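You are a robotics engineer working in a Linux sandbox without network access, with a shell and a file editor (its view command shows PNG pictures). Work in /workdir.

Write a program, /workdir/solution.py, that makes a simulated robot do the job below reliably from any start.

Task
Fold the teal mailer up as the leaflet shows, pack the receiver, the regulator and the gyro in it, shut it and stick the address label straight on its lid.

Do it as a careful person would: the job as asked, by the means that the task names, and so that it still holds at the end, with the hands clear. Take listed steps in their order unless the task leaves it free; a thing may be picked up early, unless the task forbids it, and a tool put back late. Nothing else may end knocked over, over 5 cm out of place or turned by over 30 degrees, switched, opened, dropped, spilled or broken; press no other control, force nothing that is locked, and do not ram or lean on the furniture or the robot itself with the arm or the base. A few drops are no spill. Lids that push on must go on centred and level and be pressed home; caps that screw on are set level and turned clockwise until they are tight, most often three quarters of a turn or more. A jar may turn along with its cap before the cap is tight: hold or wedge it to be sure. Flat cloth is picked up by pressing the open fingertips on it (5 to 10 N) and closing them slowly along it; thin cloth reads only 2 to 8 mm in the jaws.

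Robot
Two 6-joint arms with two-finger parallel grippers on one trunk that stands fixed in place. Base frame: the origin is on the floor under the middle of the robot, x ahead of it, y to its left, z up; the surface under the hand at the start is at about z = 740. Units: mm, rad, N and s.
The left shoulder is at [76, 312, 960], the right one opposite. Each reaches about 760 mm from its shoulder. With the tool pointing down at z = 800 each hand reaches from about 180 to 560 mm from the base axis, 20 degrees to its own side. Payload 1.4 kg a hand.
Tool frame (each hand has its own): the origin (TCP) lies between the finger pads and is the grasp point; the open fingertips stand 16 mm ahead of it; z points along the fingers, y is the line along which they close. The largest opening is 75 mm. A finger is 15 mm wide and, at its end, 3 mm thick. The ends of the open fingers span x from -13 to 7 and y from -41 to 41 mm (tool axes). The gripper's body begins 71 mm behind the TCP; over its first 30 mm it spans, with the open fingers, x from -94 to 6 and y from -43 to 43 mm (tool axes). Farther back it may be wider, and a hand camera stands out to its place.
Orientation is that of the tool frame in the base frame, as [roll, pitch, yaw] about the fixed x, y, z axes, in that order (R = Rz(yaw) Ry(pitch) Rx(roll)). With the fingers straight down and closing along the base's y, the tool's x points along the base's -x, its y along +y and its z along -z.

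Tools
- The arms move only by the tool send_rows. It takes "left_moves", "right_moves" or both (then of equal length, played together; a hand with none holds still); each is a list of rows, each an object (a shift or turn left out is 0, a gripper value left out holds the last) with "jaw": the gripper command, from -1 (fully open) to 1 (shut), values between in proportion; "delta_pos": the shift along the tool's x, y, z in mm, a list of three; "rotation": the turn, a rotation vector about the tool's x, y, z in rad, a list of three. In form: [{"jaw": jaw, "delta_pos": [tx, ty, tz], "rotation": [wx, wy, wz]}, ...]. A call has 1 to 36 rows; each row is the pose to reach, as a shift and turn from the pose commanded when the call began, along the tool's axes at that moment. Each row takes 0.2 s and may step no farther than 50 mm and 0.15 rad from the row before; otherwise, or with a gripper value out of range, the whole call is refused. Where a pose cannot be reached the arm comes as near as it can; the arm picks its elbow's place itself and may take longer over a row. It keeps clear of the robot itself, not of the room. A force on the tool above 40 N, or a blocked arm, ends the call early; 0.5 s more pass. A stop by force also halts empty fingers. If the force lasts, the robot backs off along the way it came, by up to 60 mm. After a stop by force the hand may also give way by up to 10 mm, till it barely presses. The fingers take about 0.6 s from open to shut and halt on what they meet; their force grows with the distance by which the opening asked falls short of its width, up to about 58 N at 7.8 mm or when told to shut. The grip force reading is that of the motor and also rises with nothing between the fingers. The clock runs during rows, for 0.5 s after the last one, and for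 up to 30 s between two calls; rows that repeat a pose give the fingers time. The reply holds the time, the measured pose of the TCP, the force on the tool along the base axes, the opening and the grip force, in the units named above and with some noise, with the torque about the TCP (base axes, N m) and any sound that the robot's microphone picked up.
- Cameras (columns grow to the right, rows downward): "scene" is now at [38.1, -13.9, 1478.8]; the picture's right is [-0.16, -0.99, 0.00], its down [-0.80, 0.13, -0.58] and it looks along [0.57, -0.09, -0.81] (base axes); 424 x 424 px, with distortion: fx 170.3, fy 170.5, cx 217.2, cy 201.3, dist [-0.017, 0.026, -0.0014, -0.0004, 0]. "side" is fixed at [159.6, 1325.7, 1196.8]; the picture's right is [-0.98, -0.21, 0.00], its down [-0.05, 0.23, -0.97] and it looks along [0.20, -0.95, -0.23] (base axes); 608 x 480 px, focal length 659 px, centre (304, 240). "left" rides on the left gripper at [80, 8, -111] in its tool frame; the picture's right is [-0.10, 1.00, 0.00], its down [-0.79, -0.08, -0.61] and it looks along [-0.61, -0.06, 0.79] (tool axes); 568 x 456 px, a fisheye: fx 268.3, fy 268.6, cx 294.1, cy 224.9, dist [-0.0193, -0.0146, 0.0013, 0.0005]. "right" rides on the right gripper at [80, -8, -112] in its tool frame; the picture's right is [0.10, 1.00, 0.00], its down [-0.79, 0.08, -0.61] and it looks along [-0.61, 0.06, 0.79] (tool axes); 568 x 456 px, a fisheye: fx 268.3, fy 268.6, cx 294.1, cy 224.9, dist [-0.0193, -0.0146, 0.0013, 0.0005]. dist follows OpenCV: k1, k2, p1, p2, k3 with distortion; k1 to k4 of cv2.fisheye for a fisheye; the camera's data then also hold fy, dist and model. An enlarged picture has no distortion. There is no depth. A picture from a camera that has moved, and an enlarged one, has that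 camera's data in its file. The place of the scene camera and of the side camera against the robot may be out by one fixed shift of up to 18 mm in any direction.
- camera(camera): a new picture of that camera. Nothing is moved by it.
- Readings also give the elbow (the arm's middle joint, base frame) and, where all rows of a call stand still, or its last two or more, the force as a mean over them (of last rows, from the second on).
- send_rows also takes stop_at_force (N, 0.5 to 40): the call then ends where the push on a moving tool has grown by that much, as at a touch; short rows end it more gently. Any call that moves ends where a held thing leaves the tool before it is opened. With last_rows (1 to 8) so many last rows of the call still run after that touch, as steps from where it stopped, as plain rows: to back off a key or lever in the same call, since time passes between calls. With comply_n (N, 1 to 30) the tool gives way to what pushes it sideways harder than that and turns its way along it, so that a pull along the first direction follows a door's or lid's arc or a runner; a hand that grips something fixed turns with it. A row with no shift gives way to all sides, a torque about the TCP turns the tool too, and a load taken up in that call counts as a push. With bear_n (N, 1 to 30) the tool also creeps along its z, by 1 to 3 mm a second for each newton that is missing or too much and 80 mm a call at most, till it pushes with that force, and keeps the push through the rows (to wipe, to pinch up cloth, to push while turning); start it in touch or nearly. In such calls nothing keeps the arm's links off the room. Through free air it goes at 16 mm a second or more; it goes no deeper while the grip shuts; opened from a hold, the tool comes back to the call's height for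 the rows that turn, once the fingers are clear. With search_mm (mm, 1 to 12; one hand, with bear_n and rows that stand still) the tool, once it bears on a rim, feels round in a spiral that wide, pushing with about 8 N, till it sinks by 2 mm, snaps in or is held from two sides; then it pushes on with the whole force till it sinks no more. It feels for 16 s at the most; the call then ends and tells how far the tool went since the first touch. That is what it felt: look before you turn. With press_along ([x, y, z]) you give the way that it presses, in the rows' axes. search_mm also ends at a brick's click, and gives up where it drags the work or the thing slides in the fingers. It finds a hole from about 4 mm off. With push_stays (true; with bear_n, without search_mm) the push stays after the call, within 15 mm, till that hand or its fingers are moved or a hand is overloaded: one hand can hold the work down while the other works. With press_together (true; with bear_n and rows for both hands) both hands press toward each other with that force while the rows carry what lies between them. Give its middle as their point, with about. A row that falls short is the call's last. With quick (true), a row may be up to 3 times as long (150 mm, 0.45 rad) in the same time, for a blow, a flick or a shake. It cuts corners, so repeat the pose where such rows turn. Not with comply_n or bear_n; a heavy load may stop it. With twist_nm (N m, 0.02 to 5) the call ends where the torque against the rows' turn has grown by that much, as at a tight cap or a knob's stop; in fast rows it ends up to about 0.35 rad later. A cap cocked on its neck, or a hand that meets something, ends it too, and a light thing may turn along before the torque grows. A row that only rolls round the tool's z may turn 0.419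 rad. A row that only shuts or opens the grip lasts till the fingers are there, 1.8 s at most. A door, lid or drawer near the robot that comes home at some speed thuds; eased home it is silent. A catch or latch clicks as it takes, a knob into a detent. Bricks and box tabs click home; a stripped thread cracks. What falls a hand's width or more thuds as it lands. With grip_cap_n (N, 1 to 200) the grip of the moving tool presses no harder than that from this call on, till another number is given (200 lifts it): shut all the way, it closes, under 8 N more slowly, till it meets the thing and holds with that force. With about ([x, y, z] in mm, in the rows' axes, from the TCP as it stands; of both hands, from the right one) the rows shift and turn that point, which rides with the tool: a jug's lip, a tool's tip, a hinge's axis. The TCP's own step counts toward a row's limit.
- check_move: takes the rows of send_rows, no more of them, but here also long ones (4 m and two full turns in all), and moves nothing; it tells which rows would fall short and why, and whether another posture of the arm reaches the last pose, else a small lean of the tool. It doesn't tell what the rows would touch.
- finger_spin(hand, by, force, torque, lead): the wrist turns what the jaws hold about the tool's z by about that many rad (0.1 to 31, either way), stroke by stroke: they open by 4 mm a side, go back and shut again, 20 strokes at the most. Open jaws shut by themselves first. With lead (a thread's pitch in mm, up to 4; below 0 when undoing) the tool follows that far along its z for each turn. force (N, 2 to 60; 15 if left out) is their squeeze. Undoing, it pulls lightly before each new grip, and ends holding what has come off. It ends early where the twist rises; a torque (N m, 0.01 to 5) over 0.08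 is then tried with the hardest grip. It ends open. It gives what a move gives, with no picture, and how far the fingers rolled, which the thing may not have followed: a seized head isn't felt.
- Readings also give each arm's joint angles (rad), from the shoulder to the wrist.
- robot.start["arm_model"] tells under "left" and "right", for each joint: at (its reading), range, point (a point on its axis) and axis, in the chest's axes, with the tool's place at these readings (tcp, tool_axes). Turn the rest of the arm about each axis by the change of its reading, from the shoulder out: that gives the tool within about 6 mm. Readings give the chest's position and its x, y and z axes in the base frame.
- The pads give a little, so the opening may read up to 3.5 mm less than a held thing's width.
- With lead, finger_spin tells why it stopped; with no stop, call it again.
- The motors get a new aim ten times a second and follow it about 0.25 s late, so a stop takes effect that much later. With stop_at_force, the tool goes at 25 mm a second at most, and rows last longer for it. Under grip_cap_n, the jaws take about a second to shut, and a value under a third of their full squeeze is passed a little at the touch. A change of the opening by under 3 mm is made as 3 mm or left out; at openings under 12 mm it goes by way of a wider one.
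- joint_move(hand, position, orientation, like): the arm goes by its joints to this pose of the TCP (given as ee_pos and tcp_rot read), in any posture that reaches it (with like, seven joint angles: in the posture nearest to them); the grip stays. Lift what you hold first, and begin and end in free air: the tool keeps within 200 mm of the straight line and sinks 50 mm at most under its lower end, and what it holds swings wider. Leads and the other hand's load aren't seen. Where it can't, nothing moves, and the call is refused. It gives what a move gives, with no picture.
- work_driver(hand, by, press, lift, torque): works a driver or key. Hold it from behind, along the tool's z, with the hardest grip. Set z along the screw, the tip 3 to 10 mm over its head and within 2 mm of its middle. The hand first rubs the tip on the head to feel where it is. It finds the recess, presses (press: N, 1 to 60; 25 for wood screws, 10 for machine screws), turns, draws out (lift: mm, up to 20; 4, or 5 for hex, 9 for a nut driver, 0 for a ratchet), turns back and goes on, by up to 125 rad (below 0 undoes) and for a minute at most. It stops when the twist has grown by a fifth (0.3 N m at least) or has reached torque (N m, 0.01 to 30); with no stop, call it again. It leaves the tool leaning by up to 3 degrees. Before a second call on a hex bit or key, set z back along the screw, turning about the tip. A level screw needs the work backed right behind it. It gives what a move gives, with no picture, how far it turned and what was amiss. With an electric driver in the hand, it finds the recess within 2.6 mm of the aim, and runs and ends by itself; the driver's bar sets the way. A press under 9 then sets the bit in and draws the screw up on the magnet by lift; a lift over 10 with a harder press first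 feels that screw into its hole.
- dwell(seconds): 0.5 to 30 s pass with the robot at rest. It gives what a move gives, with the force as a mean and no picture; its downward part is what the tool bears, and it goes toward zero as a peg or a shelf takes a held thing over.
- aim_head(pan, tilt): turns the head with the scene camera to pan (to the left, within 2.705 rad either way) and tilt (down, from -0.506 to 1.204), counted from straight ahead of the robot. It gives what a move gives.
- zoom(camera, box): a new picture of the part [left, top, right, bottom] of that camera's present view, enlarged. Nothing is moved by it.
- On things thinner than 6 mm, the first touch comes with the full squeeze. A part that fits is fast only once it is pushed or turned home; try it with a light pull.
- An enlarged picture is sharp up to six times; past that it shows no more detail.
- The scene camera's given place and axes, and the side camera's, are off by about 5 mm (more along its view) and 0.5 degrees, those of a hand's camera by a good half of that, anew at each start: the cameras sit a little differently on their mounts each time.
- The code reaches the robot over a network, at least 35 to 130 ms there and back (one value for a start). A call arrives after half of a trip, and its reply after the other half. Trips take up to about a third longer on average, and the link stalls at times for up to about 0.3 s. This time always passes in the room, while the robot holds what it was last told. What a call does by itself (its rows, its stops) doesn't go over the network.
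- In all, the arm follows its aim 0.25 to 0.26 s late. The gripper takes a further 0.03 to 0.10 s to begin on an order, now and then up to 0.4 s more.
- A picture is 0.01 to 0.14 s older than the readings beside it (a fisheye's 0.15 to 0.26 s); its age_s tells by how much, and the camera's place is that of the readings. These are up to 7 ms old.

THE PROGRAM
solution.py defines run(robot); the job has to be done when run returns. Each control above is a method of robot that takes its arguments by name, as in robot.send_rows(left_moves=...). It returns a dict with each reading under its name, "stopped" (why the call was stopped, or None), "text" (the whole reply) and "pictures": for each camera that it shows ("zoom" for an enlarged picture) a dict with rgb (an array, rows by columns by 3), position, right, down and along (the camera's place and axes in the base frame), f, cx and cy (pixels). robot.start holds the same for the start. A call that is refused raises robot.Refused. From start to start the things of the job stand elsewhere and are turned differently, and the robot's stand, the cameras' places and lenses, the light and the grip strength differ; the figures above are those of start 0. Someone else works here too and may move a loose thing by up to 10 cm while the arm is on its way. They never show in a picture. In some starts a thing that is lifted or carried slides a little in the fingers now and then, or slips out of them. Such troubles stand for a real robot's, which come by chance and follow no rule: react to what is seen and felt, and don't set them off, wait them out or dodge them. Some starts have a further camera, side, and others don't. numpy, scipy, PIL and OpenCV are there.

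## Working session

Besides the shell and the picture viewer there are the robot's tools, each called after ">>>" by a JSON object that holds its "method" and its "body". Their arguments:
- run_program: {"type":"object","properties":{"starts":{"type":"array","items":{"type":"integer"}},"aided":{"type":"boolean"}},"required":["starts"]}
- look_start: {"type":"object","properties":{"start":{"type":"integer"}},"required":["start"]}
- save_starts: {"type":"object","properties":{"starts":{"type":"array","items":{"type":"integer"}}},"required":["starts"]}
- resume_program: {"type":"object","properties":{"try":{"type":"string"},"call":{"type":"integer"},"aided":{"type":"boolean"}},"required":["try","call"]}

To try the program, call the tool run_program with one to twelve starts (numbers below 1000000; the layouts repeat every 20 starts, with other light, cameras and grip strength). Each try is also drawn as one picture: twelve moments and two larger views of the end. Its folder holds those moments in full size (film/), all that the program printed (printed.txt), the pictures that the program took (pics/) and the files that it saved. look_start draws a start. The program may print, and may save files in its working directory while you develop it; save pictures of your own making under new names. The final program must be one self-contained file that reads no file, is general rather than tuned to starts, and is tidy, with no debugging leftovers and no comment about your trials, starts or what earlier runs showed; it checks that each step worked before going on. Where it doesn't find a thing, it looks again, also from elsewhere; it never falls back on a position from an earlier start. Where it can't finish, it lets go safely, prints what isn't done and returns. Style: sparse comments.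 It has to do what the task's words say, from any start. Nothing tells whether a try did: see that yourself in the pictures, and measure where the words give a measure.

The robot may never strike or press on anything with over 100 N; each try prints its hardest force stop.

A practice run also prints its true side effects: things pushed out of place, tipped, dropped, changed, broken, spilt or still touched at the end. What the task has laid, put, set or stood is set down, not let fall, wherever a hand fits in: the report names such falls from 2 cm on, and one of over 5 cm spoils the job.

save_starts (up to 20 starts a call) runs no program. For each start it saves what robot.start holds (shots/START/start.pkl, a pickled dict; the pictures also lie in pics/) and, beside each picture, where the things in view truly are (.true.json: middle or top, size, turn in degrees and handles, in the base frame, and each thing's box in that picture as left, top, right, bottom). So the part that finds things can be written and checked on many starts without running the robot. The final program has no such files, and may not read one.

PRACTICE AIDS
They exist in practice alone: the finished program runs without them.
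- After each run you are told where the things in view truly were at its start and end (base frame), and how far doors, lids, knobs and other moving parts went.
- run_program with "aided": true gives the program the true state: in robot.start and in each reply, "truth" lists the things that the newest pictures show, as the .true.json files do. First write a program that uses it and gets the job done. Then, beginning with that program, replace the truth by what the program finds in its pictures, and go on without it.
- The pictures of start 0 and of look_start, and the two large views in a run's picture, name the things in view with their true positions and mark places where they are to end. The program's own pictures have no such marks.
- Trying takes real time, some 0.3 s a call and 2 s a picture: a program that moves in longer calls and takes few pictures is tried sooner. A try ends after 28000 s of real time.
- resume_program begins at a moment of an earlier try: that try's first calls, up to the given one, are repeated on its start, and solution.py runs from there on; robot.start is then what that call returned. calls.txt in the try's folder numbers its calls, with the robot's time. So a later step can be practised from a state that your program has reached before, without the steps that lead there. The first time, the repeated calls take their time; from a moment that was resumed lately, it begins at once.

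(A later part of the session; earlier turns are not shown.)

>>> {"method": "run_program", "body": {"starts": [100,101,103,104,105,107,110,114,116,117,106,119], "aided": true}}

```text
start 100: the program ran to its end; ended at 818 s after 364 calls; force stops 0; side effects: none; picture: runs/117_start100/film.png
truly, at the start (base frame, mm): teal mailer middle [334.0, -87.0, 741.0], turned -80.0 degrees; receiver middle [533.0, 291.0, 752.0], turned 17.0 degrees; teal mailer inside top [338.0, -87.0, 743.0], turned -80.0 degrees; regulator middle [559.0, 221.0, 753.0], turned 24.0 degrees; gyro middle [507.0, 362.0, 752.0], turned 26.0 degrees; address label middle [354.0, -434.0, 815.0], turned -109.0 degrees; sunscreen middle [315.0, 535.0, 781.0], turned -100.0 degrees; teal mailer front wall middle [248.0, -103.0, 741.0], turned to -0.0 degrees (shut 90.0, open 0.0); teal mailer right outer wall middle [357.0, -210.0, 741.0], turned to -0.0 degrees (shut 90.0, open 0.0); teal mailer right front ear middle [270.0, -216.0, 741.0], turned to -0.0 degrees (shut 90.0, open 0.0); teal mailer back wall middle [421.0, -72.0, 741.0], turned to -0.0 degrees (shut 90.0, open 0.0); stopwatch middle [314.0, 616.0, 748.0], turned -75.0 degrees; teal mailer right wall top middle [363.0, -245.0, 741.0], turned to 0.0 degrees (shut 90.0, open 0.0); teal mailer right back ear middle [440.0, -185.0, 741.0], turned to 0.0 degrees (shut 90.0, open 0.0); teal mailer left front ear middle [228.0, 10.0, 741.0], turned to -0.0 degrees (shut 90.0, open 0.0); teal mailer left outer wall middle [312.0, 36.0, 741.0], turned to -0.0 degrees (shut 90.0, open 0.0)
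truly, at the end (base frame, mm): teal mailer middle [362.0, -3.0, 741.0], turned -90.0 degrees; receiver middle [357.0, -3.0, 751.0], turned -2.0 degrees; teal mailer inside top [366.0, -3.0, 743.0], turned -90.0 degrees; regulator middle [356.0, 48.0, 752.0], turned -1.0 degrees; gyro middle [355.0, -52.0, 751.0], turned -1.0 degrees; address label middle [369.0, 0.0, 804.0], turned -90.0 degrees; sunscreen middle [315.0, 535.0, 781.0], turned -100.0 degrees; label feeder middle [399.0, -450.0, 777.0], turned -109.0 degrees; stopwatch middle [314.0, 616.0, 748.0], turned -75.0 degrees; field tray middle [445.0, 580.0, 755.0], turned 0.0 degrees; teal mailer right wall top middle [362.0, -94.0, 804.0], turned to 92.4 degrees (shut 90.0, open 0.0); teal mailer right front ear middle [330.0, -94.0, 772.0], turned to 89.5 degrees (shut 90.0, open 0.0); teal mailer right outer wall middle [362.0, -97.0, 773.0], turned to 89.6 degrees (shut 90.0, open 0.0); teal mailer left wall top middle [363.0, 87.0, 804.0], turned to 92.9 degrees (shut 90.0, open 0.0); teal mailer left front ear middle [331.0, 87.0, 772.0], turned to 89.8 degrees (shut 90.0, open 0.0); teal mailer right inner wall middle [362.0, -90.0, 773.0], turned to 87.0 degrees (shut 90.0, open 0.0)
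truly, parts that move: teal mailer front wall turns from 90 (shut) to 0 (open) degrees: -0 at the start, -0 to 136.8 on the way, 89.3 at the end; teal mailer right outer wall turns from 90 (shut) to 0 (open) degrees: -0 at the start, -0 to 90.5 on the way, 89.6 at the end; teal mailer right front ear turns from 90 (shut) to 0 (open) degrees: -0 at the start, -4.1 to 171 on the way, 89.5 at the end; teal mailer back wall turns from 90 (shut) to 0 (open) degrees: -0 at the start, -0 to 148.7 on the way, 91 at the end; teal mailer right wall top turns from 90 (shut) to 0 (open) degrees: 0 at the start, -0.1 to 98.1 on the way, 92.4 at the end; teal mailer right back ear turns from 90 (shut) to 0 (open) degrees: 0 at the start, -28.9 to 163.4 on the way, 89.5 at the end; teal mailer left front ear turns from 90 (shut) to 0 (open) degrees: -0 at the start, -4.1 to 168.6 on the way, 89.8 at the end; teal mailer left outer wall turns from 90 (shut) to 0 (open) degrees: -0 at the start, -0.1 to 90.6 on the way, 89.6 at the end

start 101: the program ran to its end; ended at 811 s after 357 calls; force stops 0; side effects: none; picture: runs/117_start101/film.png
truly, at the start (base frame, mm): teal mailer middle [237.0, 4.0, 741.0], turned -77.0 degrees; receiver middle [443.0, 393.0, 752.0], turned 61.0 degrees; teal mailer inside top [241.0, 5.0, 743.0], turned -77.0 degrees; regulator middle [510.0, 360.0, 753.0], turned 68.0 degrees; gyro middle [376.0, 426.0, 752.0], turned 70.0 degrees; address label middle [278.0, -338.0, 815.0], turned -98.0 degrees; teal mailer back wall middle [323.0, 23.0, 741.0], turned to -0.0 degrees (shut 90.0, open 0.0); teal mailer right back ear middle [346.0, -89.0, 741.0], turned to 0.0 degrees (shut 90.0, open 0.0); teal mailer right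 outer wall middle [264.0, -118.0, 741.0], turned to -0.0 degrees (shut 90.0, open 0.0); teal mailer front wall middle [151.0, -15.0, 741.0], turned to -0.0 degrees (shut 90.0, open 0.0); teal mailer left back ear middle [296.0, 135.0, 741.0], turned to 0.0 degrees (shut 90.0, open 0.0); teal mailer lid middle [407.0, 42.0, 741.0], turned to -0.0 degrees (shut 90.0, open 0.0); teal mailer left outer wall middle [209.0, 126.0, 741.0], turned to -0.0 degrees (shut 90.0, open 0.0); teal mailer right wall top middle [271.0, -152.0, 741.0], turned to 0.0 degrees (shut 90.0, open 0.0); teal mailer right front ear middle [177.0, -127.0, 741.0], turned to -0.0 degrees (shut 90.0, open 0.0); teal mailer right lid wing middle [430.0, -60.0, 741.0], turned to 0.0 degrees (shut 90.0, open 0.0)
truly, at the end (base frame, mm): teal mailer middle [372.0, 6.0, 741.0], turned -90.0 degrees; receiver middle [366.0, 8.0, 751.0], turned 1.0 degrees; teal mailer inside top [376.0, 6.0, 743.0], turned -90.0 degrees; regulator middle [368.0, 55.0, 752.0], turned -1.0 degrees; gyro middle [362.0, -42.0, 751.0], turned -1.0 degrees; address label middle [377.0, -2.0, 804.0], turned -88.0 degrees; label feeder middle [326.0, -346.0, 777.0], turned -99.0 degrees; sunscreen middle [215.0, 635.0, 781.0], turned -100.0 degrees; spares tray middle [444.0, 394.0, 746.0], turned 64.0 degrees; teal mailer left wall top middle [372.0, 96.0, 804.0], turned to 92.9 degrees (shut 90.0, open 0.0); field tray middle [345.0, 680.0, 755.0], turned 0.0 degrees; teal mailer left front ear middle [340.0, 96.0, 772.0], turned to 89.9 degrees (shut 90.0, open 0.0); teal mailer right wall top middle [373.0, -84.0, 804.0], turned to 92.7 degrees (shut 90.0, open 0.0); teal mailer right front ear middle [341.0, -84.0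, 772.0], turned to 89.5 degrees (shut 90.0, open 0.0); teal mailer left outer wall middle [372.0, 100.0, 773.0], turned to 89.6 degrees (shut 90.0, open 0.0); stopwatch middle [214.0, 716.0, 748.0], turned -75.0 degrees
truly, parts that move: teal mailer back wall turns from 90 (shut) to 0 (open) degrees: -0 at the start, -0 to 148.7 on the way, 91 at the end; teal mailer right back ear turns from 90 (shut) to 0 (open) degrees: 0 at the start, -29.1 to 172 on the way, 89.5 at the end; teal mailer right outer wall turns from 90 (shut) to 0 (open) degrees: -0 at the start, -0 to 90.7 on the way, 89.6 at the end; teal mailer front wall turns from 90 (shut) to 0 (open) degrees: -0 at the start, -0 to 136.6 on the way, 89.4 at the end; teal mailer left back ear turns from 90 (shut) to 0 (open) degrees: 0 at the start, -12.3 to 152.2 on the way, 89.5 at the end; teal mailer lid turns from 90 (shut) to 0 (open) degrees: -0 at the start, -12.3 to 91.5 on the way, 91.5 at the end; teal mailer left outer wall turns from 90 (shut) to 0 (open) degrees: -0 at the start, -0.1 to 90.6 on the way, 89.6 at the end; teal mailer right wall top turns from 90 (shut) to 0 (open) degrees: 0 at the start, 0 to 98.2 on the way, 92.7 at the end

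start 103: the program ran to its end; ended at 803 s after 367 calls; force stops 0; side effects: none; picture: runs/117_start103/film.png
truly, at the start (base frame, mm): teal mailer middle [259.0, 39.0, 741.0], turned -109.0 degrees; receiver middle [484.0, 353.0, 752.0], turned 71.0 degrees; teal mailer inside top [263.0, 38.0, 743.0], turned -109.0 degrees; regulator middle [556.0, 332.0, 753.0], turned 78.0 degrees; gyro middle [412.0, 373.0, 752.0], turned 80.0 degrees; address label middle [272.0, -309.0, 815.0], turned -116.0 degrees; teal mailer back wall middle [343.0, 10.0, 741.0], turned to -0.0 degrees (shut 90.0, open 0.0); teal mailer right outer wall middle [218.0, -79.0, 741.0], turned to -0.0 degrees (shut 90.0, open 0.0); teal mailer right back ear middle [304.0, -98.0, 741.0], turned to 0.0 degrees (shut 90.0, open 0.0); teal mailer front wall middle [177.0, 68.0, 741.0], turned to 0.0 degrees (shut 90.0, open 0.0); teal mailer right wall top middle [207.0, -112.0, 741.0], turned to 0.0 degrees (shut 90.0, open 0.0); teal mailer right front ear middle [140.0, -41.0, 741.0], turned to -0.0 degrees (shut 90.0, open 0.0); teal mailer lid middle [424.0, -18.0, 741.0], turned to -0.0 degrees (shut 90.0, open 0.0); teal mailer right inner wall middle [196.0, -144.0, 741.0], turned to 0.0 degrees (shut 90.0, open 0.0); teal mailer left outer wall middle [301.0, 157.0, 741.0], turned to -0.0 degrees (shut 90.0, open 0.0); teal mailer left inner wall middle [323.0, 223.0, 741.0], turned to 0.0 degrees (shut 90.0, open 0.0)
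truly, at the end (base frame, mm): teal mailer middle [367.0, 20.0, 741.0], turned -88.0 degrees; receiver middle [357.0, 22.0, 751.0], turned 2.0 degrees; teal mailer inside top [371.0, 20.0, 743.0], turned -88.0 degrees; regulator middle [359.0, 74.0, 752.0], turned 2.0 degrees; gyro middle [360.0, -27.0, 751.0], turned 2.0 degrees; address label middle [364.0, 18.0, 804.0], turned -88.0 degrees; label feeder middle [315.0, -330.0, 777.0], turned -116.0 degrees; sunscreen middle [215.0, 635.0, 781.0], turned -100.0 degrees; spares tray middle [485.0, 353.0, 746.0], turned 74.0 degrees; teal mailer left wall top middle [363.0, 110.0, 804.0], turned to 92.9 degrees (shut 90.0, open 0.0); teal mailer left front ear middle [331.0, 108.0, 772.0], turned to 89.9 degrees (shut 90.0, open 0.0); teal mailer left outer wall middle [363.0, 113.0, 773.0], turned to 89.6 degrees (shut 90.0, open 0.0); teal mailer left inner wall middle [363.0, 106.0, 773.0], turned to 86.5 degrees (shut 90.0, open 0.0); teal mailer left lid wing middle [365.0, 99.0, 779.0], turned to 96.7 degrees (shut 90.0, open 0.0); field tray middle [345.0, 680.0, 755.0], turned 0.0 degrees; teal mailer left back ear middle [394.0, 111.0, 771.0], turned to 89.5 degrees (shut 90.0, open 0.0)
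truly, parts that move: teal mailer back wall turns from 90 (shut) to 0 (open) degrees: -0 at the start, -0.1 to 148.9 on the way, 90.9 at the end; teal mailer right outer wall turns from 90 (shut) to 0 (open) degrees: -0 at the start, -0 to 90.6 on the way, 89.6 at the end; teal mailer right back ear turns from 90 (shut) to 0 (open) degrees: 0 at the start, -29.9 to 170.9 on the way, 89.5 at the end; teal mailer front wall turns from 90 (shut) to 0 (open) degrees: 0 at the start, 0 to 136.6 on the way, 89.4 at the end; teal mailer right wall top turns from 90 (shut) to 0 (open) degrees: 0 at the start, 0 to 98.2 on the way, 92.2 at the end; teal mailer right front ear turns from 90 (shut) to 0 (open) degrees: -0 at the start, -3.8 to 169.9 on the way, 89.5 at the end; teal mailer lid turns from 90 (shut) to 0 (open) degrees: -0 at the start, -11.5 to 91.5 on the way, 91.5 at the end; teal mailer right inner wall turns from 90 (shut) to 0 (open) degrees: 0 at the start, 0 to 106.7 on the way, 87.1 at the end

start 104: the program ran to its end; ended at 786 s after 360 calls; force stops 0; side effects: none; picture: runs/117_start104/film.png
truly, at the start (base frame, mm): teal mailer middle [258.0, -112.0, 741.0], turned -104.0 degrees; receiver middle [343.0, 270.0, 752.0], turned -10.0 degrees; teal mailer inside top [262.0, -113.0, 743.0], turned -104.0 degrees; regulator middle [335.0, 195.0, 753.0], turned -3.0 degrees; gyro middle [351.0, 345.0, 752.0], turned -1.0 degrees; address label middle [328.0, -466.0, 815.0], turned -94.0 degrees; teal mailer back wall middle [343.0, -134.0, 741.0], turned to -0.0 degrees (shut 90.0, open 0.0); teal mailer right back ear middle [314.0, -245.0, 741.0], turned to 0.0 degrees (shut 90.0, open 0.0); teal mailer lid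 middle [427.0, -155.0, 741.0], turned to -0.0 degrees (shut 90.0, open 0.0); teal mailer right lid wing middle [401.0, -257.0, 741.0], turned to 0.0 degrees (shut 90.0, open 0.0); teal mailer left inner wall middle [306.0, 76.0, 741.0], turned to 0.0 degrees (shut 90.0, open 0.0); teal mailer right outer wall middle [227.0, -234.0, 741.0], turned to -0.0 degrees (shut 90.0, open 0.0); teal mailer left wall top middle [297.0, 43.0, 741.0], turned to 0.0 degrees (shut 90.0, open 0.0); teal mailer right wall top middle [219.0, -267.0, 741.0], turned to 0.0 degrees (shut 90.0, open 0.0); teal mailer tuck flap middle [507.0, -176.0, 741.0], turned to -0.0 degrees (shut 90.0, open 0.0); teal mailer left back ear middle [370.0, -22.0, 741.0], turned to 0.0 degrees (shut 90.0, open 0.0)
truly, at the end (base frame, mm): teal mailer middle [368.0, -5.0, 741.0], turned -91.0 degrees; receiver middle [373.0, -3.0, 751.0], turned 1.0 degrees; teal mailer inside top [372.0, -6.0, 743.0], turned -91.0 degrees; regulator middle [360.0, 44.0, 752.0], turned 0.0 degrees; gyro middle [358.0, -55.0, 751.0], turned -2.0 degrees; address label middle [370.0, -8.0, 804.0], turned -88.0 degrees; sunscreen middle [215.0, 485.0, 781.0], turned -100.0 degrees; label feeder middle [375.0, -470.0, 777.0], turned -94.0 degrees; stopwatch middle [214.0, 566.0, 748.0], turned -75.0 degrees; field tray middle [345.0, 530.0, 755.0], turned 0.0 degrees; spares tray middle [351.0, 268.0, 746.0], turned -7.0 degrees; teal mailer right wall top middle [367.0, -96.0, 804.0], turned to 92.0 degrees (shut 90.0, open 0.0); teal mailer right front ear middle [335.0, -95.0, 772.0], turned to 89.5 degrees (shut 90.0, open 0.0); teal mailer left wall top middle [370.0, 85.0, 804.0], turned to 92.9 degrees (shut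 90.0, open 0.0); teal mailer right outer wall middle [367.0, -99.0, 773.0], turned to 89.6 degrees (shut 90.0, open 0.0); teal mailer left front ear middle [338.0, 85.0, 772.0], turned to 90.0 degrees (shut 90.0, open 0.0)
truly, parts that move: teal mailer back wall turns from 90 (shut) to 0 (open) degrees: -0 at the start, -0 to 148.6 on the way, 91 at the end; teal mailer right back ear turns from 90 (shut) to 0 (open) degrees: 0 at the start, -28.1 to 164.7 on the way, 89.5 at the end; teal mailer lid turns from 90 (shut) to 0 (open) degrees: -0 at the start, -10.6 to 91.4 on the way, 91.4 at the end; teal mailer right lid wing turns from 90 (shut) to 0 (open) degrees: 0 at the start, -28.9 to 172 on the way, 97.5 at the end; teal mailer left inner wall turns from 90 (shut) to 0 (open) degrees: 0 at the start, 0 to 109.8 on the way, 86.5 at the end; teal mailer right outer wall turns from 90 (shut) to 0 (open) degrees: -0 at the start, -0 to 90.6 on the way, 89.6 at the end; teal mailer left wall top turns from 90 (shut) to 0 (open) degrees: 0 at the start, -0.4 to 96.8 on the way, 92.9 at the end; teal mailer right wall top turns from 90 (shut) to 0 (open) degrees: 0 at the start, -0.1 to 98.1 on the way, 92 at the end

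start 105: the program ran to its end; ended at 867 s after 401 calls; force stops 0; side effects: none; picture: runs/117_start105/film.png
truly, at the start (base frame, mm): teal mailer middle [399.0, -82.0, 741.0], turned -75.0 degrees; receiver middle [596.0, 251.0, 752.0], turned -116.0 degrees; teal mailer inside top [403.0, -81.0, 743.0], turned -75.0 degrees; regulator middle [527.0, 280.0, 753.0], turned -109.0 degrees; gyro middle [665.0, 222.0, 752.0], turned -107.0 degrees; address label middle [391.0, -485.0, 815.0], turned -70.0 degrees; teal mailer front wall middle [315.0, -105.0, 741.0], turned to 0.0 degrees (shut 90.0, open 0.0); sunscreen middle [315.0, 485.0, 781.0], turned -100.0 degrees; teal mailer left front ear middle [285.0, 6.0, 741.0], turned to -0.0 degrees (shut 90.0, open 0.0); teal mailer right front ear middle [346.0, -215.0, 741.0], turned to -0.0 degrees (shut 90.0, open 0.0); teal mailer left outer wall middle [366.0, 39.0, 741.0], turned to -0.0 degrees (shut 90.0, open 0.0); stopwatch middle [314.0, 566.0, 748.0], turned -75.0 degrees; teal mailer right outer wall middle [432.0, -202.0, 741.0], turned to -0.0 degrees (shut 90.0, open 0.0); teal mailer left wall top middle [357.0, 72.0, 741.0], turned to 0.0 degrees (shut 90.0, open 0.0); teal mailer back wall middle [484.0, -58.0, 741.0], turned to -0.0 degrees (shut 90.0, open 0.0); teal mailer right wall top middle [441.0, -236.0, 741.0], turned to 0.0 degrees (shut 90.0, open 0.0)
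truly, at the end (base frame, mm): teal mailer middle [377.0, -12.0, 741.0], turned -85.0 degrees; receiver middle [368.0, -12.0, 751.0], turned -176.0 degrees; teal mailer inside top [381.0, -12.0, 743.0], turned -85.0 degrees; regulator middle [365.0, 37.0, 752.0], turned -175.0 degrees; gyro middle [371.0, -61.0, 751.0], turned -175.0 degrees; address label middle [387.0, -12.0, 805.0], turned -82.0 degrees; sunscreen middle [315.0, 485.0, 781.0], turned -100.0 degrees; stopwatch middle [314.0, 566.0, 748.0], turned -75.0 degrees; label feeder middle [436.0, -469.0, 777.0], turned -70.0 degrees; field tray middle [445.0, 530.0, 755.0], turned 0.0 degrees; teal mailer left wall top middle [370.0, 78.0, 804.0], turned to 92.5 degrees (shut 90.0, open 0.0); teal mailer right wall top middle [385.0, -102.0, 804.0], turned to 91.7 degrees (shut 90.0, open 0.0); teal mailer right front ear middle [353.0, -105.0, 772.0], turned to 89.5 degrees (shut 90.0, open 0.0); teal mailer left front ear middle [338.0, 75.0, 772.0], turned to 89.9 degrees (shut 90.0, open 0.0); teal mailer left outer wall middle [369.0, 81.0, 773.0], turned to 89.6 degrees (shut 90.0, open 0.0); teal mailer right outer wall middle [385.0, -105.0, 773.0], turned to 89.6 degrees (shut 90.0, open 0.0)
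truly, parts that move: teal mailer front wall turns from 90 (shut) to 0 (open) degrees: 0 at the start, 0 to 137.1 on the way, 89.4 at the end; teal mailer left front ear turns from 90 (shut) to 0 (open) degrees: -0 at the start, -4.7 to 165.9 on the way, 89.9 at the end; teal mailer right front ear turns from 90 (shut) to 0 (open) degrees: -0 at the start, -4.7 to 170.1 on the way, 89.5 at the end; teal mailer left outer wall turns from 90 (shut) to 0 (open) degrees: -0 at the start, -0.3 to 90.6 on the way, 89.6 at the end; teal mailer right outer wall turns from 90 (shut) to 0 (open) degrees: -0 at the start, -0 to 90.6 on the way, 89.6 at the end; teal mailer left wall top turns from 90 (shut) to 0 (open) degrees: 0 at the start, -0.3 to 98 on the way, 92.5 at the end; teal mailer back wall turns from 90 (shut) to 0 (open) degrees: -0 at the start, -0.1 to 149.1 on the way, 90.9 at the end; teal mailer right wall top turns from 90 (shut) to 0 (open) degrees: 0 at the start, 0 to 98.9 on the way, 91.7 at the end

start 107: the program ran to its end; ended at 784 s after 368 calls; force stops 0; side effects: none; picture: runs/117_start107/film.png
truly, at the start (base frame, mm): teal mailer middle [263.0, -44.0, 741.0], turned -102.0 degrees; receiver middle [308.0, 342.0, 752.0], turned -145.0 degrees; teal mailer inside top [267.0, -45.0, 743.0], turned -102.0 degrees; regulator middle [262.0, 402.0, 753.0], turned -138.0 degrees; gyro middle [353.0, 283.0, 752.0], turned -136.0 degrees; address label middle [251.0, -363.0, 815.0], turned -91.0 degrees; teal mailer back wall middle [349.0, -63.0, 741.0], turned to -0.0 degrees (shut 90.0, open 0.0); teal mailer front wall middle [178.0, -25.0, 741.0], turned to 0.0 degrees (shut 90.0, open 0.0); teal mailer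 right outer wall middle [236.0, -166.0, 741.0], turned to -0.0 degrees (shut 90.0, open 0.0); teal mailer left outer wall middle [290.0, 78.0, 741.0], turned to -0.0 degrees (shut 90.0, open 0.0); teal mailer right back ear middle [323.0, -175.0, 741.0], turned to 0.0 degrees (shut 90.0, open 0.0); teal mailer right front ear middle [154.0, -137.0, 741.0], turned to -0.0 degrees (shut 90.0, open 0.0); teal mailer left back ear middle [373.0, 50.0, 741.0], turned to 0.0 degrees (shut 90.0, open 0.0); spares tray middle [308.0, 342.0, 746.0], turned -142.0 degrees; teal mailer left front ear middle [203.0, 87.0, 741.0], turned to -0.0 degrees (shut 90.0, open 0.0); teal mailer right wall top middle [229.0, -200.0, 741.0], turned to 0.0 degrees (shut 90.0, open 0.0)
truly, at the end (base frame, mm): teal mailer middle [383.0, -9.0, 741.0], turned -89.0 degrees; receiver middle [377.0, -8.0, 751.0], turned -180.0 degrees; teal mailer inside top [387.0, -9.0, 743.0], turned -89.0 degrees; regulator middle [370.0, 40.0, 752.0], turned -179.0 degrees; gyro middle [376.0, -55.0, 751.0], turned 180.0 degrees; address label middle [384.0, -5.0, 804.0], turned -85.0 degrees; label feeder middle [299.0, -363.0, 777.0], turned -91.0 degrees; spares tray middle [307.0, 344.0, 746.0], turned -142.0 degrees; sunscreen middle [215.0, 585.0, 781.0], turned -100.0 degrees; field tray middle [345.0, 630.0, 755.0], turned 0.0 degrees; stopwatch middle [214.0, 666.0, 748.0], turned -75.0 degrees; teal mailer right wall top middle [384.0, -100.0, 804.0], turned to 91.9 degrees (shut 90.0, open 0.0); teal mailer left wall top middle [381.0, 81.0, 804.0], turned to 92.7 degrees (shut 90.0, open 0.0); teal mailer right front ear middle [352.0, -100.0, 772.0], turned to 89.5 degrees (shut 90.0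, open 0.0); teal mailer left front ear middle [350.0, 80.0, 772.0], turned to 89.8 degrees (shut 90.0, open 0.0); teal mailer right outer wall middle [384.0, -103.0, 773.0], turned to 89.6 degrees (shut 90.0, open 0.0)
truly, parts that move: teal mailer back wall turns from 90 (shut) to 0 (open) degrees: -0 at the start, -0.1 to 148.6 on the way, 90.9 at the end; teal mailer front wall turns from 90 (shut) to 0 (open) degrees: 0 at the start, 0 to 136.9 on the way, 89.4 at the end; teal mailer right outer wall turns from 90 (shut) to 0 (open) degrees: -0 at the start, -0 to 90.6 on the way, 89.6 at the end; teal mailer left outer wall turns from 90 (shut) to 0 (open) degrees: -0 at the start, -0.1 to 90.6 on the way, 89.6 at the end; teal mailer right back ear turns from 90 (shut) to 0 (open) degrees: 0 at the start, -28.7 to 172 on the way, 89.5 at the end; teal mailer right front ear turns from 90 (shut) to 0 (open) degrees: -0 at the start, -4.3 to 169.9 on the way, 89.5 at the end; teal mailer left back ear turns from 90 (shut) to 0 (open) degrees: 0 at the start, -11.8 to 150.1 on the way, 89.5 at the end; teal mailer left front ear turns from 90 (shut) to 0 (open) degrees: -0 at the start, -4.3 to 166.6 on the way, 89.8 at the end

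start 110: the program ran to its end; ended at 767 s after 356 calls; force stops 0; side effects: none; picture: runs/117_start110/film.png
truly, at the start (base frame, mm): teal mailer middle [356.0, -23.0, 741.0], turned -76.0 degrees; receiver middle [542.0, 322.0, 752.0], turned -159.0 degrees; teal mailer inside top [360.0, -22.0, 743.0], turned -76.0 degrees; regulator middle [512.0, 390.0, 753.0], turned -152.0 degrees; gyro middle [572.0, 253.0, 752.0], turned -150.0 degrees; address label middle [371.0, -451.0, 815.0], turned -122.0 degrees; teal mailer front wall middle [271.0, -45.0, 741.0], turned to 0.0 degrees (shut 90.0, open 0.0); teal mailer right front ear middle [300.0, -156.0, 741.0], turned to -0.0 degrees (shut 90.0, open 0.0); teal mailer left front ear middle [244.0, 67.0, 741.0], turned to -0.0 degrees (shut 90.0, open 0.0); sunscreen middle [315.0, 535.0, 781.0], turned -100.0 degrees; teal mailer right outer wall middle [386.0, -145.0, 741.0], turned to -0.0 degrees (shut 90.0, open 0.0); teal mailer left outer wall middle [326.0, 98.0, 741.0], turned to -0.0 degrees (shut 90.0, open 0.0); teal mailer back wall middle [441.0, -2.0, 741.0], turned to -0.0 degrees (shut 90.0, open 0.0); teal mailer right wall top middle [394.0, -179.0, 741.0], turned to 0.0 degrees (shut 90.0, open 0.0); teal mailer left wall top middle [317.0, 132.0, 741.0], turned to 0.0 degrees (shut 90.0, open 0.0); stopwatch middle [314.0, 616.0, 748.0], turned -75.0 degrees
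truly, at the end (base frame, mm): teal mailer middle [387.0, -10.0, 741.0], turned -86.0 degrees; receiver middle [382.0, -8.0, 751.0], turned -176.0 degrees; teal mailer inside top [391.0, -9.0, 743.0], turned -86.0 degrees; regulator middle [376.0, 40.0, 752.0], turned -176.0 degrees; gyro middle [377.0, -58.0, 751.0], turned -178.0 degrees; address label middle [390.0, -14.0, 804.0], turned -85.0 degrees; sunscreen middle [315.0, 535.0, 781.0], turned -100.0 degrees; label feeder middle [412.0, -477.0, 777.0], turned -122.0 degrees; stopwatch middle [314.0, 616.0, 748.0], turned -75.0 degrees; field tray middle [445.0, 580.0, 755.0], turned 0.0 degrees; teal mailer right wall top middle [394.0, -100.0, 804.0], turned to 92.6 degrees (shut 90.0, open 0.0); teal mailer right front ear middle [362.0, -102.0, 772.0], turned to 89.5 degrees (shut 90.0, open 0.0); teal mailer left wall top middle [380.0, 80.0, 804.0], turned to 92.9 degrees (shut 90.0, open 0.0); teal mailer right outer wall middle [394.0, -103.0, 773.0], turned to 89.6 degrees (shut 90.0, open 0.0); teal mailer left front ear middle [348.0, 77.0, 772.0], turned to 89.9 degrees (shut 90.0, open 0.0); spares tray middle [543.0, 321.0, 746.0], turned -157.0 degrees
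truly, parts that move: teal mailer front wall turns from 90 (shut) to 0 (open) degrees: 0 at the start, 0 to 136.7 on the way, 89.4 at the end; teal mailer right front ear turns from 90 (shut) to 0 (open) degrees: -0 at the start, -4 to 171.1 on the way, 89.5 at the end; teal mailer left front ear turns from 90 (shut) to 0 (open) degrees: -0 at the start, -4 to 168.2 on the way, 89.9 at the end; teal mailer right outer wall turns from 90 (shut) to 0 (open) degrees: -0 at the start, -0 to 90.6 on the way, 89.6 at the end; teal mailer left outer wall turns from 90 (shut) to 0 (open) degrees: -0 at the start, -0.1 to 90.6 on the way, 89.6 at the end; teal mailer back wall turns from 90 (shut) to 0 (open) degrees: -0 at the start, -0 to 147.6 on the way, 90.9 at the end; teal mailer right wall top turns from 90 (shut) to 0 (open) degrees: 0 at the start, -0.2 to 98.1 on the way, 92.6 at the end; teal mailer left wall top turns from 90 (shut) to 0 (open) degrees: 0 at the start, -0.3 to 97.5 on the way, 92.9 at the end

start 114: the program ran to its end; ended at 810 s after 365 calls; force stops 0; side effects: none; picture: runs/117_start114/film.png
truly, at the start (base frame, mm): teal mailer middle [374.0, -110.0, 741.0], turned -62.0 degrees; receiver middle [519.0, 252.0, 752.0], turned -121.0 degrees; teal mailer inside top [377.0, -108.0, 743.0], turned -62.0 degrees; regulator middle [453.0, 287.0, 753.0], turned -114.0 degrees; gyro middle [586.0, 217.0, 752.0], turned -112.0 degrees; address label middle [410.0, -433.0, 815.0], turned -81.0 degrees; sunscreen middle [315.0, 535.0, 781.0], turned -100.0 degrees; teal mailer front wall middle [296.0, -152.0, 741.0], turned to 0.0 degrees (shut 90.0, open 0.0); teal mailer left front ear middle [243.0, -50.0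, 741.0], turned to -0.0 degrees (shut 90.0, open 0.0); teal mailer left outer wall middle [314.0, 0.0, 741.0], turned to -0.0 degrees (shut 90.0, open 0.0); teal mailer left wall top middle [298.0, 31.0, 741.0], turned to 0.0 degrees (shut 90.0, open 0.0); teal mailer back wall middle [451.0, -68.0, 741.0], turned to -0.0 degrees (shut 90.0, open 0.0); teal mailer right front ear middle [352.0, -252.0, 741.0], turned to -0.0 degrees (shut 90.0, open 0.0); teal mailer left back ear middle [395.0, 32.0, 741.0], turned to 0.0 degrees (shut 90.0, open 0.0); stopwatch middle [314.0, 616.0, 748.0], turned -75.0 degrees; teal mailer right outer wall middle [433.0, -220.0, 741.0], turned to -0.0 degrees (shut 90.0, open 0.0)
truly, at the end (base frame, mm): teal mailer middle [389.0, -9.0, 741.0], turned -83.0 degrees; receiver middle [380.0, -11.0, 751.0], turned -174.0 degrees; teal mailer inside top [393.0, -9.0, 743.0], turned -83.0 degrees; regulator middle [376.0, 41.0, 752.0], turned -176.0 degrees; gyro middle [382.0, -59.0, 751.0], turned -176.0 degrees; address label middle [394.0, -6.0, 804.0], turned -83.0 degrees; sunscreen middle [315.0, 535.0, 781.0], turned -100.0 degrees; label feeder middle [458.0, -425.0, 777.0], turned -80.0 degrees; stopwatch middle [314.0, 616.0, 748.0], turned -75.0 degrees; field tray middle [445.0, 580.0, 755.0], turned 0.0 degrees; teal mailer right wall top middle [400.0, -99.0, 804.0], turned to 91.3 degrees (shut 90.0, open 0.0); teal mailer right front ear middle [368.0, -102.0, 772.0], turned to 89.5 degrees (shut 90.0, open 0.0); teal mailer left wall top middle [379.0, 80.0, 804.0], turned to 92.7 degrees (shut 90.0, open 0.0); teal mailer right outer wall middle [400.0, -102.0, 773.0], turned to 89.6 degrees (shut 90.0, open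 0.0); teal mailer left front ear middle [348.0, 76.0, 772.0], turned to 89.9 degrees (shut 90.0, open 0.0); spares tray middle [522.0, 253.0, 746.0], turned -118.0 degrees
truly, parts that move: teal mailer front wall turns from 90 (shut) to 0 (open) degrees: 0 at the start, 0 to 136.8 on the way, 89.4 at the end; teal mailer left front ear turns from 90 (shut) to 0 (open) degrees: -0 at the start, -4.2 to 170.6 on the way, 89.9 at the end; teal mailer left outer wall turns from 90 (shut) to 0 (open) degrees: -0 at the start, -0.3 to 90.6 on the way, 89.6 at the end; teal mailer left wall top turns from 90 (shut) to 0 (open) degrees: 0 at the start, -0.3 to 98.4 on the way, 92.7 at the end; teal mailer back wall turns from 90 (shut) to 0 (open) degrees: -0 at the start, -0 to 148.8 on the way, 90.9 at the end; teal mailer right front ear turns from 90 (shut) to 0 (open) degrees: -0 at the start, -4.2 to 170.4 on the way, 89.5 at the end; teal mailer left back ear turns from 90 (shut) to 0 (open) degrees: 0 at the start, -12.5 to 153.2 on the way, 89.5 at the end; teal mailer right outer wall turns from 90 (shut) to 0 (open) degrees: -0 at the start, -0 to 90.6 on the way, 89.6 at the end

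start 116: the program ran to its end; ended at 775 s after 361 calls; force stops 0; side effects: none; picture: runs/117_start116/film.png
truly, at the start (base frame, mm): teal mailer middle [277.0, -100.0, 741.0], turned -113.0 degrees; receiver middle [254.0, 297.0, 752.0], turned 0.0 degrees; teal mailer inside top [280.0, -101.0, 743.0], turned -113.0 degrees; regulator middle [258.0, 222.0, 753.0], turned 7.0 degrees; gyro middle [250.0, 372.0, 752.0], turned 9.0 degrees; address label middle [306.0, -448.0, 815.0], turned -115.0 degrees; teal mailer back wall middle [358.0, -135.0, 741.0], turned to -0.0 degrees (shut 90.0, open 0.0); teal mailer left back ear middle [402.0, -29.0, 741.0], turned to 0.0 degrees (shut 90.0, open 0.0); teal mailer front wall middle [196.0, -65.0, 741.0], turned to 0.0 degrees (shut 90.0, open 0.0); teal mailer right back ear middle [311.0, -240.0, 741.0], turned to 0.0 degrees (shut 90.0, open 0.0); teal mailer left outer wall middle [326.0, 15.0, 741.0], turned to -0.0 degrees (shut 90.0, open 0.0); teal mailer left inner wall middle [354.0, 78.0, 741.0], turned to 0.0 degrees (shut 90.0, open 0.0); teal mailer right outer wall middle [227.0, -215.0, 741.0], turned to -0.0 degrees (shut 90.0, open 0.0); teal mailer lid middle [437.0, -169.0, 741.0], turned to -0.0 degrees (shut 90.0, open 0.0); teal mailer left wall top middle [340.0, 47.0, 741.0], turned to 0.0 degrees (shut 90.0, open 0.0); teal mailer left front ear middle [243.0, 40.0, 741.0], turned to -0.0 degrees (shut 90.0, open 0.0)
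truly, at the end (base frame, mm): teal mailer middle [384.0, -14.0, 741.0], turned -86.0 degrees; receiver middle [379.0, -11.0, 751.0], turned 5.0 degrees; teal mailer inside top [388.0, -14.0, 743.0], turned -86.0 degrees; regulator middle [367.0, 34.0, 752.0], turned 3.0 degrees; gyro middle [377.0, -62.0, 751.0], turned 5.0 degrees; address label middle [392.0, -19.0, 805.0], turned -87.0 degrees; label feeder middle [350.0, -468.0, 777.0], turned -115.0 degrees; sunscreen middle [215.0, 535.0, 781.0], turned -100.0 degrees; spares tray middle [254.0, 296.0, 746.0], turned 3.0 degrees; field tray middle [345.0, 580.0, 755.0], turned 0.0 degrees; stopwatch middle [214.0, 616.0, 748.0], turned -75.0 degrees; teal mailer right wall top middle [390.0, -104.0, 804.0], turned to 92.1 degrees (shut 90.0, open 0.0); teal mailer left wall top middle [378.0, 76.0, 804.0], turned to 92.6 degrees (shut 90.0, open 0.0); teal mailer right outer wall middle [390.0, -107.0, 773.0], turned to 89.6 degrees (shut 90.0, open 0.0); teal mailer left front ear middle [347.0, 74.0, 772.0], turned to 89.9 degrees (shut 90.0, open 0.0); teal mailer left outer wall middle [378.0, 79.0, 773.0], turned to 89.6 degrees (shut 90.0, open 0.0)
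truly, parts that move: teal mailer back wall turns from 90 (shut) to 0 (open) degrees: -0 at the start, -0 to 148.5 on the way, 90.9 at the end; teal mailer left back ear turns from 90 (shut) to 0 (open) degrees: 0 at the start, -11.6 to 150 on the way, 89.5 at the end; teal mailer front wall turns from 90 (shut) to 0 (open) degrees: 0 at the start, 0 to 137.3 on the way, 89.4 at the end; teal mailer right back ear turns from 90 (shut) to 0 (open) degrees: 0 at the start, -28.3 to 169.8 on the way, 89.5 at the end; teal mailer left outer wall turns from 90 (shut) to 0 (open) degrees: -0 at the start, -0.1 to 90.6 on the way, 89.6 at the end; teal mailer left inner wall turns from 90 (shut) to 0 (open) degrees: 0 at the start, 0 to 111.6 on the way, 86.8 at the end; teal mailer right outer wall turns from 90 (shut) to 0 (open) degrees: -0 at the start, -0 to 90.6 on the way, 89.6 at the end; teal mailer lid turns from 90 (shut) to 0 (open) degrees: -0 at the start, -11 to 91.5 on the way, 91.5 at the end

start 117: the program ran to its end; ended at 845 s after 383 calls; force stops 0; side effects: none; picture: runs/117_start117/film.png
truly, at the start (base frame, mm): teal mailer middle [348.0, -40.0, 741.0], turned -73.0 degrees; receiver middle [559.0, 240.0, 752.0], turned -84.0 degrees; teal mailer inside top [351.0, -39.0, 743.0], turned -73.0 degrees; regulator middle [485.0, 229.0, 753.0], turned -77.0 degrees; gyro middle [633.0, 252.0, 752.0], turned -75.0 degrees; address label middle [351.0, -458.0, 815.0], turned -88.0 degrees; sunscreen middle [315.0, 535.0, 781.0], turned -100.0 degrees; label feeder middle [399.0, -456.0, 777.0], turned -88.0 degrees; stopwatch middle [314.0, 616.0, 748.0], turned -75.0 degrees; field tray middle [445.0, 580.0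, 755.0], turned 0.0 degrees; teal mailer right inner wall middle [404.0, -226.0, 741.0], turned to 0.0 degrees (shut 90.0, open 0.0); teal mailer right front ear middle [298.0, -175.0, 741.0], turned to -0.0 degrees (shut 90.0, open 0.0); teal mailer right wall top middle [394.0, -193.0, 741.0], turned to 0.0 degrees (shut 90.0, open 0.0); teal mailer left inner wall middle [291.0, 146.0, 741.0], turned to 0.0 degrees (shut 90.0, open 0.0); teal mailer right outer wall middle [384.0, -160.0, 741.0], turned to -0.0 degrees (shut 90.0, open 0.0); teal mailer left wall top middle [301.0, 113.0, 741.0], turned to 0.0 degrees (shut 90.0, open 0.0)
truly, at the end (base frame, mm): teal mailer middle [363.0, -9.0, 741.0], turned -91.0 degrees; receiver middle [359.0, -7.0, 751.0], turned -4.0 degrees; teal mailer inside top [367.0, -9.0, 743.0], turned -91.0 degrees; regulator middle [360.0, 43.0, 752.0], turned -2.0 degrees; gyro middle [358.0, -58.0, 751.0], turned -4.0 degrees; address label middle [368.0, -11.0, 804.0], turned -89.0 degrees; sunscreen middle [315.0, 535.0, 781.0], turned -100.0 degrees; label feeder middle [399.0, -457.0, 777.0], turned -88.0 degrees; stopwatch middle [314.0, 616.0, 748.0], turned -75.0 degrees; field tray middle [445.0, 580.0, 755.0], turned 0.0 degrees; teal mailer right wall top middle [362.0, -99.0, 804.0], turned to 92.1 degrees (shut 90.0, open 0.0); teal mailer right front ear middle [330.0, -98.0, 772.0], turned to 89.5 degrees (shut 90.0, open 0.0); teal mailer right outer wall middle [362.0, -102.0, 773.0], turned to 89.6 degrees (shut 90.0, open 0.0); teal mailer left wall top middle [365.0, 82.0, 804.0], turned to 93.0 degrees (shut 90.0, open 0.0); teal mailer right inner wall middle [362.0, -95.0, 773.0], turned to 87.3 degrees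 (shut 90.0, open 0.0); teal mailer left front ear middle [333.0, 82.0, 772.0], turned to 89.9 degrees (shut 90.0, open 0.0)
truly, parts that move: teal mailer right inner wall turns from 90 (shut) to 0 (open) degrees: 0 at the start, -0.1 to 108.2 on the way, 87.3 at the end; teal mailer right front ear turns from 90 (shut) to 0 (open) degrees: -0 at the start, -4.3 to 169.8 on the way, 89.5 at the end; teal mailer right wall top turns from 90 (shut) to 0 (open) degrees: 0 at the start, -0.1 to 98.7 on the way, 92.1 at the end; teal mailer left inner wall turns from 90 (shut) to 0 (open) degrees: 0 at the start, 0 to 107.3 on the way, 86.4 at the end; teal mailer right outer wall turns from 90 (shut) to 0 (open) degrees: -0 at the start, -0 to 90.6 on the way, 89.6 at the end; teal mailer left wall top turns from 90 (shut) to 0 (open) degrees: 0 at the start, -0.4 to 98 on the way, 93 at the end; teal mailer left outer wall turns from 90 (shut) to 0 (open) degrees: -0 at the start, -0.4 to 90.6 on the way, 89.6 at the end; teal mailer left back ear turns from 90 (shut) to 0 (open) degrees: 0 at the start, -12 to 151.4 on the way, 89.5 at the end

start 106: the program ran to its end; ended at 825 s after 378 calls; force stops 0; side effects: none; picture: runs/117_start106/film.png
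truly, at the start (base frame, mm): teal mailer middle [279.0, -43.0, 741.0], turned -100.0 degrees; receiver middle [565.0, 332.0, 752.0], turned 102.0 degrees; teal mailer inside top [282.0, -44.0, 743.0], turned -100.0 degrees; regulator middle [637.0, 352.0, 753.0], turned 109.0 degrees; gyro middle [493.0, 312.0, 752.0], turned 111.0 degrees; address label middle [318.0, -404.0, 815.0], turned -58.0 degrees; teal mailer front wall middle [192.0, -27.0, 741.0], turned to -0.0 degrees (shut 90.0, open 0.0); sunscreen middle [265.0, 585.0, 781.0], turned -100.0 degrees; teal mailer back wall middle [365.0, -59.0, 741.0], turned to -0.0 degrees (shut 90.0, open 0.0); teal mailer right outer wall middle [256.0, -166.0, 741.0], turned to -0.0 degrees (shut 90.0, open 0.0); teal mailer right front ear middle [172.0, -140.0, 741.0], turned to -0.0 degrees (shut 90.0, open 0.0); teal mailer right back ear middle [343.0, -172.0, 741.0], turned to 0.0 degrees (shut 90.0, open 0.0); teal mailer left outer wall middle [301.0, 80.0, 741.0], turned to -0.0 degrees (shut 90.0, open 0.0); teal mailer right wall top middle [250.0, -200.0, 741.0], turned to 0.0 degrees (shut 90.0, open 0.0); teal mailer left front ear middle [214.0, 86.0, 741.0], turned to -0.0 degrees (shut 90.0, open 0.0); teal mailer left back ear middle [385.0, 54.0, 741.0], turned to 0.0 degrees (shut 90.0, open 0.0)
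truly, at the end (base frame, mm): teal mailer middle [382.0, -6.0, 741.0], turned -87.0 degrees; receiver middle [379.0, -5.0, 751.0], turned -178.0 degrees; teal mailer inside top [386.0, -5.0, 743.0], turned -87.0 degrees; regulator middle [372.0, 44.0, 752.0], turned -178.0 degrees; gyro middle [379.0, -49.0, 751.0], turned -178.0 degrees; address label middle [384.0, -9.0, 804.0], turned -84.0 degrees; label feeder middle [359.0, -379.0, 777.0], turned -56.0 degrees; sunscreen middle [265.0, 585.0, 781.0], turned -100.0 degrees; stopwatch middle [264.0, 666.0, 748.0], turned -75.0 degrees; field tray middle [395.0, 630.0, 755.0], turned 0.0 degrees; teal mailer right wall top middle [388.0, -96.0, 804.0], turned to 92.1 degrees (shut 90.0, open 0.0); teal mailer right front ear middle [356.0, -98.0, 772.0], turned to 89.5 degrees (shut 90.0, open 0.0); teal mailer left wall top middle [377.0, 84.0, 804.0], turned to 92.6 degrees (shut 90.0, open 0.0); teal mailer right outer wall middle [388.0, -99.0, 773.0], turned to 89.6 degrees (shut 90.0, open 0.0); teal mailer left front ear middle [345.0, 82.0, 772.0], turned to 89.9 degrees (shut 90.0, open 0.0); teal mailer right inner wall middle [387.0, -92.0, 773.0], turned to 87.2 degrees (shut 90.0, open 0.0)
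truly, parts that move: teal mailer front wall turns from 90 (shut) to 0 (open) degrees: -0 at the start, -0 to 136.9 on the way, 89.4 at the end; teal mailer back wall turns from 90 (shut) to 0 (open) degrees: -0 at the start, -0 to 147.6 on the way, 91 at the end; teal mailer right outer wall turns from 90 (shut) to 0 (open) degrees: -0 at the start, -0 to 90.6 on the way, 89.6 at the end; teal mailer right front ear turns from 90 (shut) to 0 (open) degrees: -0 at the start, -4.3 to 169.4 on the way, 89.5 at the end; teal mailer right back ear turns from 90 (shut) to 0 (open) degrees: 0 at the start, -26.4 to 172 on the way, 89.5 at the end; teal mailer left outer wall turns from 90 (shut) to 0 (open) degrees: -0 at the start, -0.2 to 90.7 on the way, 89.6 at the end; teal mailer right wall top turns from 90 (shut) to 0 (open) degrees: 0 at the start, 0 to 98.6 on the way, 92.1 at the end; teal mailer left front ear turns from 90 (shut) to 0 (open) degrees: -0 at the start, -4.3 to 169.9 on the way, 89.9 at the end

start 119: the program ran to its end; ended at 780 s after 366 calls; force stops 0; side effects: none; picture: runs/117_start119/film.png
truly, at the start (base frame, mm): teal mailer middle [281.0, 49.0, 741.0], turned -76.0 degrees; receiver middle [439.0, 394.0, 752.0], turned 28.0 degrees; teal mailer inside top [285.0, 50.0, 743.0], turned -76.0 degrees; regulator middle [477.0, 329.0, 753.0], turned 35.0 degrees; gyro middle [400.0, 458.0, 752.0], turned 37.0 degrees; address label middle [305.0, -338.0, 815.0], turned -80.0 degrees; teal mailer front wall middle [196.0, 28.0, 741.0], turned to 0.0 degrees (shut 90.0, open 0.0); teal mailer left inner wall middle [235.0, 237.0, 741.0], turned to 0.0 degrees (shut 90.0, open 0.0); teal mailer right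 outer wall middle [311.0, -73.0, 741.0], turned to -0.0 degrees (shut 90.0, open 0.0); teal mailer right front ear middle [224.0, -83.0, 741.0], turned to -0.0 degrees (shut 90.0, open 0.0); teal mailer left wall top middle [244.0, 204.0, 741.0], turned to 0.0 degrees (shut 90.0, open 0.0); teal mailer back wall middle [367.0, 70.0, 741.0], turned to -0.0 degrees (shut 90.0, open 0.0); teal mailer right wall top middle [319.0, -106.0, 741.0], turned to 0.0 degrees (shut 90.0, open 0.0); teal mailer right back ear middle [393.0, -42.0, 741.0], turned to 0.0 degrees (shut 90.0, open 0.0); teal mailer left outer wall middle [252.0, 170.0, 741.0], turned to -0.0 degrees (shut 90.0, open 0.0); teal mailer left back ear middle [338.0, 181.0, 741.0], turned to 0.0 degrees (shut 90.0, open 0.0)
truly, at the end (base frame, mm): teal mailer middle [373.0, 18.0, 741.0], turned -92.0 degrees; receiver middle [367.0, 21.0, 751.0], turned -1.0 degrees; teal mailer inside top [377.0, 18.0, 743.0], turned -92.0 degrees; regulator middle [366.0, 68.0, 752.0], turned -2.0 degrees; gyro middle [363.0, -31.0, 751.0], turned -4.0 degrees; address label middle [376.0, 19.0, 804.0], turned -90.0 degrees; label feeder middle [353.0, -331.0, 777.0], turned -80.0 degrees; spares tray middle [439.0, 395.0, 746.0], turned 31.0 degrees; sunscreen middle [215.0, 635.0, 781.0], turned -100.0 degrees; teal mailer left wall top middle [376.0, 108.0, 804.0], turned to 92.7 degrees (shut 90.0, open 0.0); teal mailer left front ear middle [345.0, 109.0, 772.0], turned to 89.8 degrees (shut 90.0, open 0.0); teal mailer left outer wall middle [376.0, 111.0, 773.0], turned to 89.6 degrees (shut 90.0, open 0.0); field tray middle [345.0, 680.0, 755.0], turned 0.0 degrees; teal mailer left inner wall middle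 [376.0, 104.0, 773.0], turned to 86.6 degrees (shut 90.0, open 0.0); teal mailer left lid wing middle [377.0, 97.0, 779.0], turned to 97.1 degrees (shut 90.0, open 0.0); stopwatch middle [214.0, 716.0, 748.0], turned -75.0 degrees
truly, parts that move: teal mailer front wall turns from 90 (shut) to 0 (open) degrees: 0 at the start, 0 to 135.9 on the way, 89.3 at the end; teal mailer left inner wall turns from 90 (shut) to 0 (open) degrees: 0 at the start, 0 to 109.2 on the way, 86.6 at the end; teal mailer right outer wall turns from 90 (shut) to 0 (open) degrees: -0 at the start, -0 to 90.6 on the way, 89.6 at the end; teal mailer right front ear turns from 90 (shut) to 0 (open) degrees: -0 at the start, -2.7 to 169.8 on the way, 89.5 at the end; teal mailer left wall top turns from 90 (shut) to 0 (open) degrees: 0 at the start, -0.3 to 94.9 on the way, 92.7 at the end; teal mailer back wall turns from 90 (shut) to 0 (open) degrees: -0 at the start, -0.1 to 147.6 on the way, 91 at the end; teal mailer right wall top turns from 90 (shut) to 0 (open) degrees: 0 at the start, 0 to 98.1 on the way, 92.2 at the end; teal mailer right back ear turns from 90 (shut) to 0 (open) degrees: 0 at the start, -26.4 to 171.8 on the way, 89.5 at the end
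```

```bash
cd /workdir; for s in 100 101 103 104 105 107 110 114 116 117 106 119; do echo "== $s $(cat runs/117_start$s/printed.txt | head -3) $(grep -E '^label' runs/117_start$s/out.txt | sed 's/np.float64//g' | cut -d, -f2- | tr '\n' ' ')"; grep -E 'RETRY|Traceback|reroll|  ! ' runs/117_start$s/out.txt | grep -v 'heard: click' | cut -c1-110 | head -8; done; python3 dev/t27.py 117 100 101 103 104 105 107 110 114 116 117 106 119 2>&1 | tail -20
```

```text
== 100   -1, 40, (10, 10), (25, 30)) 
== 101   -1, 90, (10, 10), (5, 20)) 
== 103   -1, 70, (10, 10), (10, 20)) 
[308]  ! stopped in row 8 (right hand): the held thing left the tool; the commanded pose is now the measured o
== 104   1, 30, (42, 30), (25, 35)) 
[331]  ! stopped in row 4 (right hand): the held thing left the tool; the commanded pose is now the measured o
== 105   1, 10, (34, 30), (25, 30))  1, 10, (34, 30), (25, 30)) 
[317]  ! stopped in row 4 (right hand): the held thing left the tool; the commanded pose is now the measured o
RETRY the label was missed
== 107   -1, 90, (18, 30), (5, 20)) 
[307]  ! stopped in row 6 (right hand): the held thing left the tool; the commanded pose is now the measured o
[339]  ! stopped in row 5 (left hand): the held thing left the tool; the commanded pose is now the measured on
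== 110   1, 40, (34, 10), (25, 25)) 
[304]  ! stopped in row 9 (right hand): the held thing left the tool; the commanded pose is now the measured o
== 114   1, 10, (18, 20), (25, 25)) 
[304]  ! stopped in row 3 (right hand): the held thing left the tool; the commanded pose is now the measured o
== 116   1, 40, (34, 20), (25, 25)) 
[309]  ! stopped in row 9 (right hand): the held thing left the tool; the commanded pose is now the measured o
== 117   1, 20, (42, 20), (25, 25)) 
== 106   -1, 90, (10, 30), (5, 20)) 
[325]  ! stopped in row 10 (right hand): the held thing left the tool; the commanded pose is now the measured 
[342]  ! left hand out of reach, approached as far as the arm can: row 31 (row 31: the arm would meet the othe
[343]  ! left hand out of reach, approached as far as the arm can: row 1 (row 1: the arm would meet the other 
== 119   -1, 80, (10, 30), (10, 20)) 
[306]  ! stopped in row 1 (right hand): the held thing left the tool; the commanded pose is now the measured o
[337]  ! stopped in row 5 (left hand): the held thing left the tool; the commanded pose is now the measured on
100 -1 40 (10, 10) (25, 30) pinch [-0.4 -0.2 -0.7] [-0.4 -2.1] lay [-0.2  0.4  0.8] [-4.1 -2.6] pred 1.5 [-3.7 -0.6] | end 0.0 0.6 [-3.  7.]
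```

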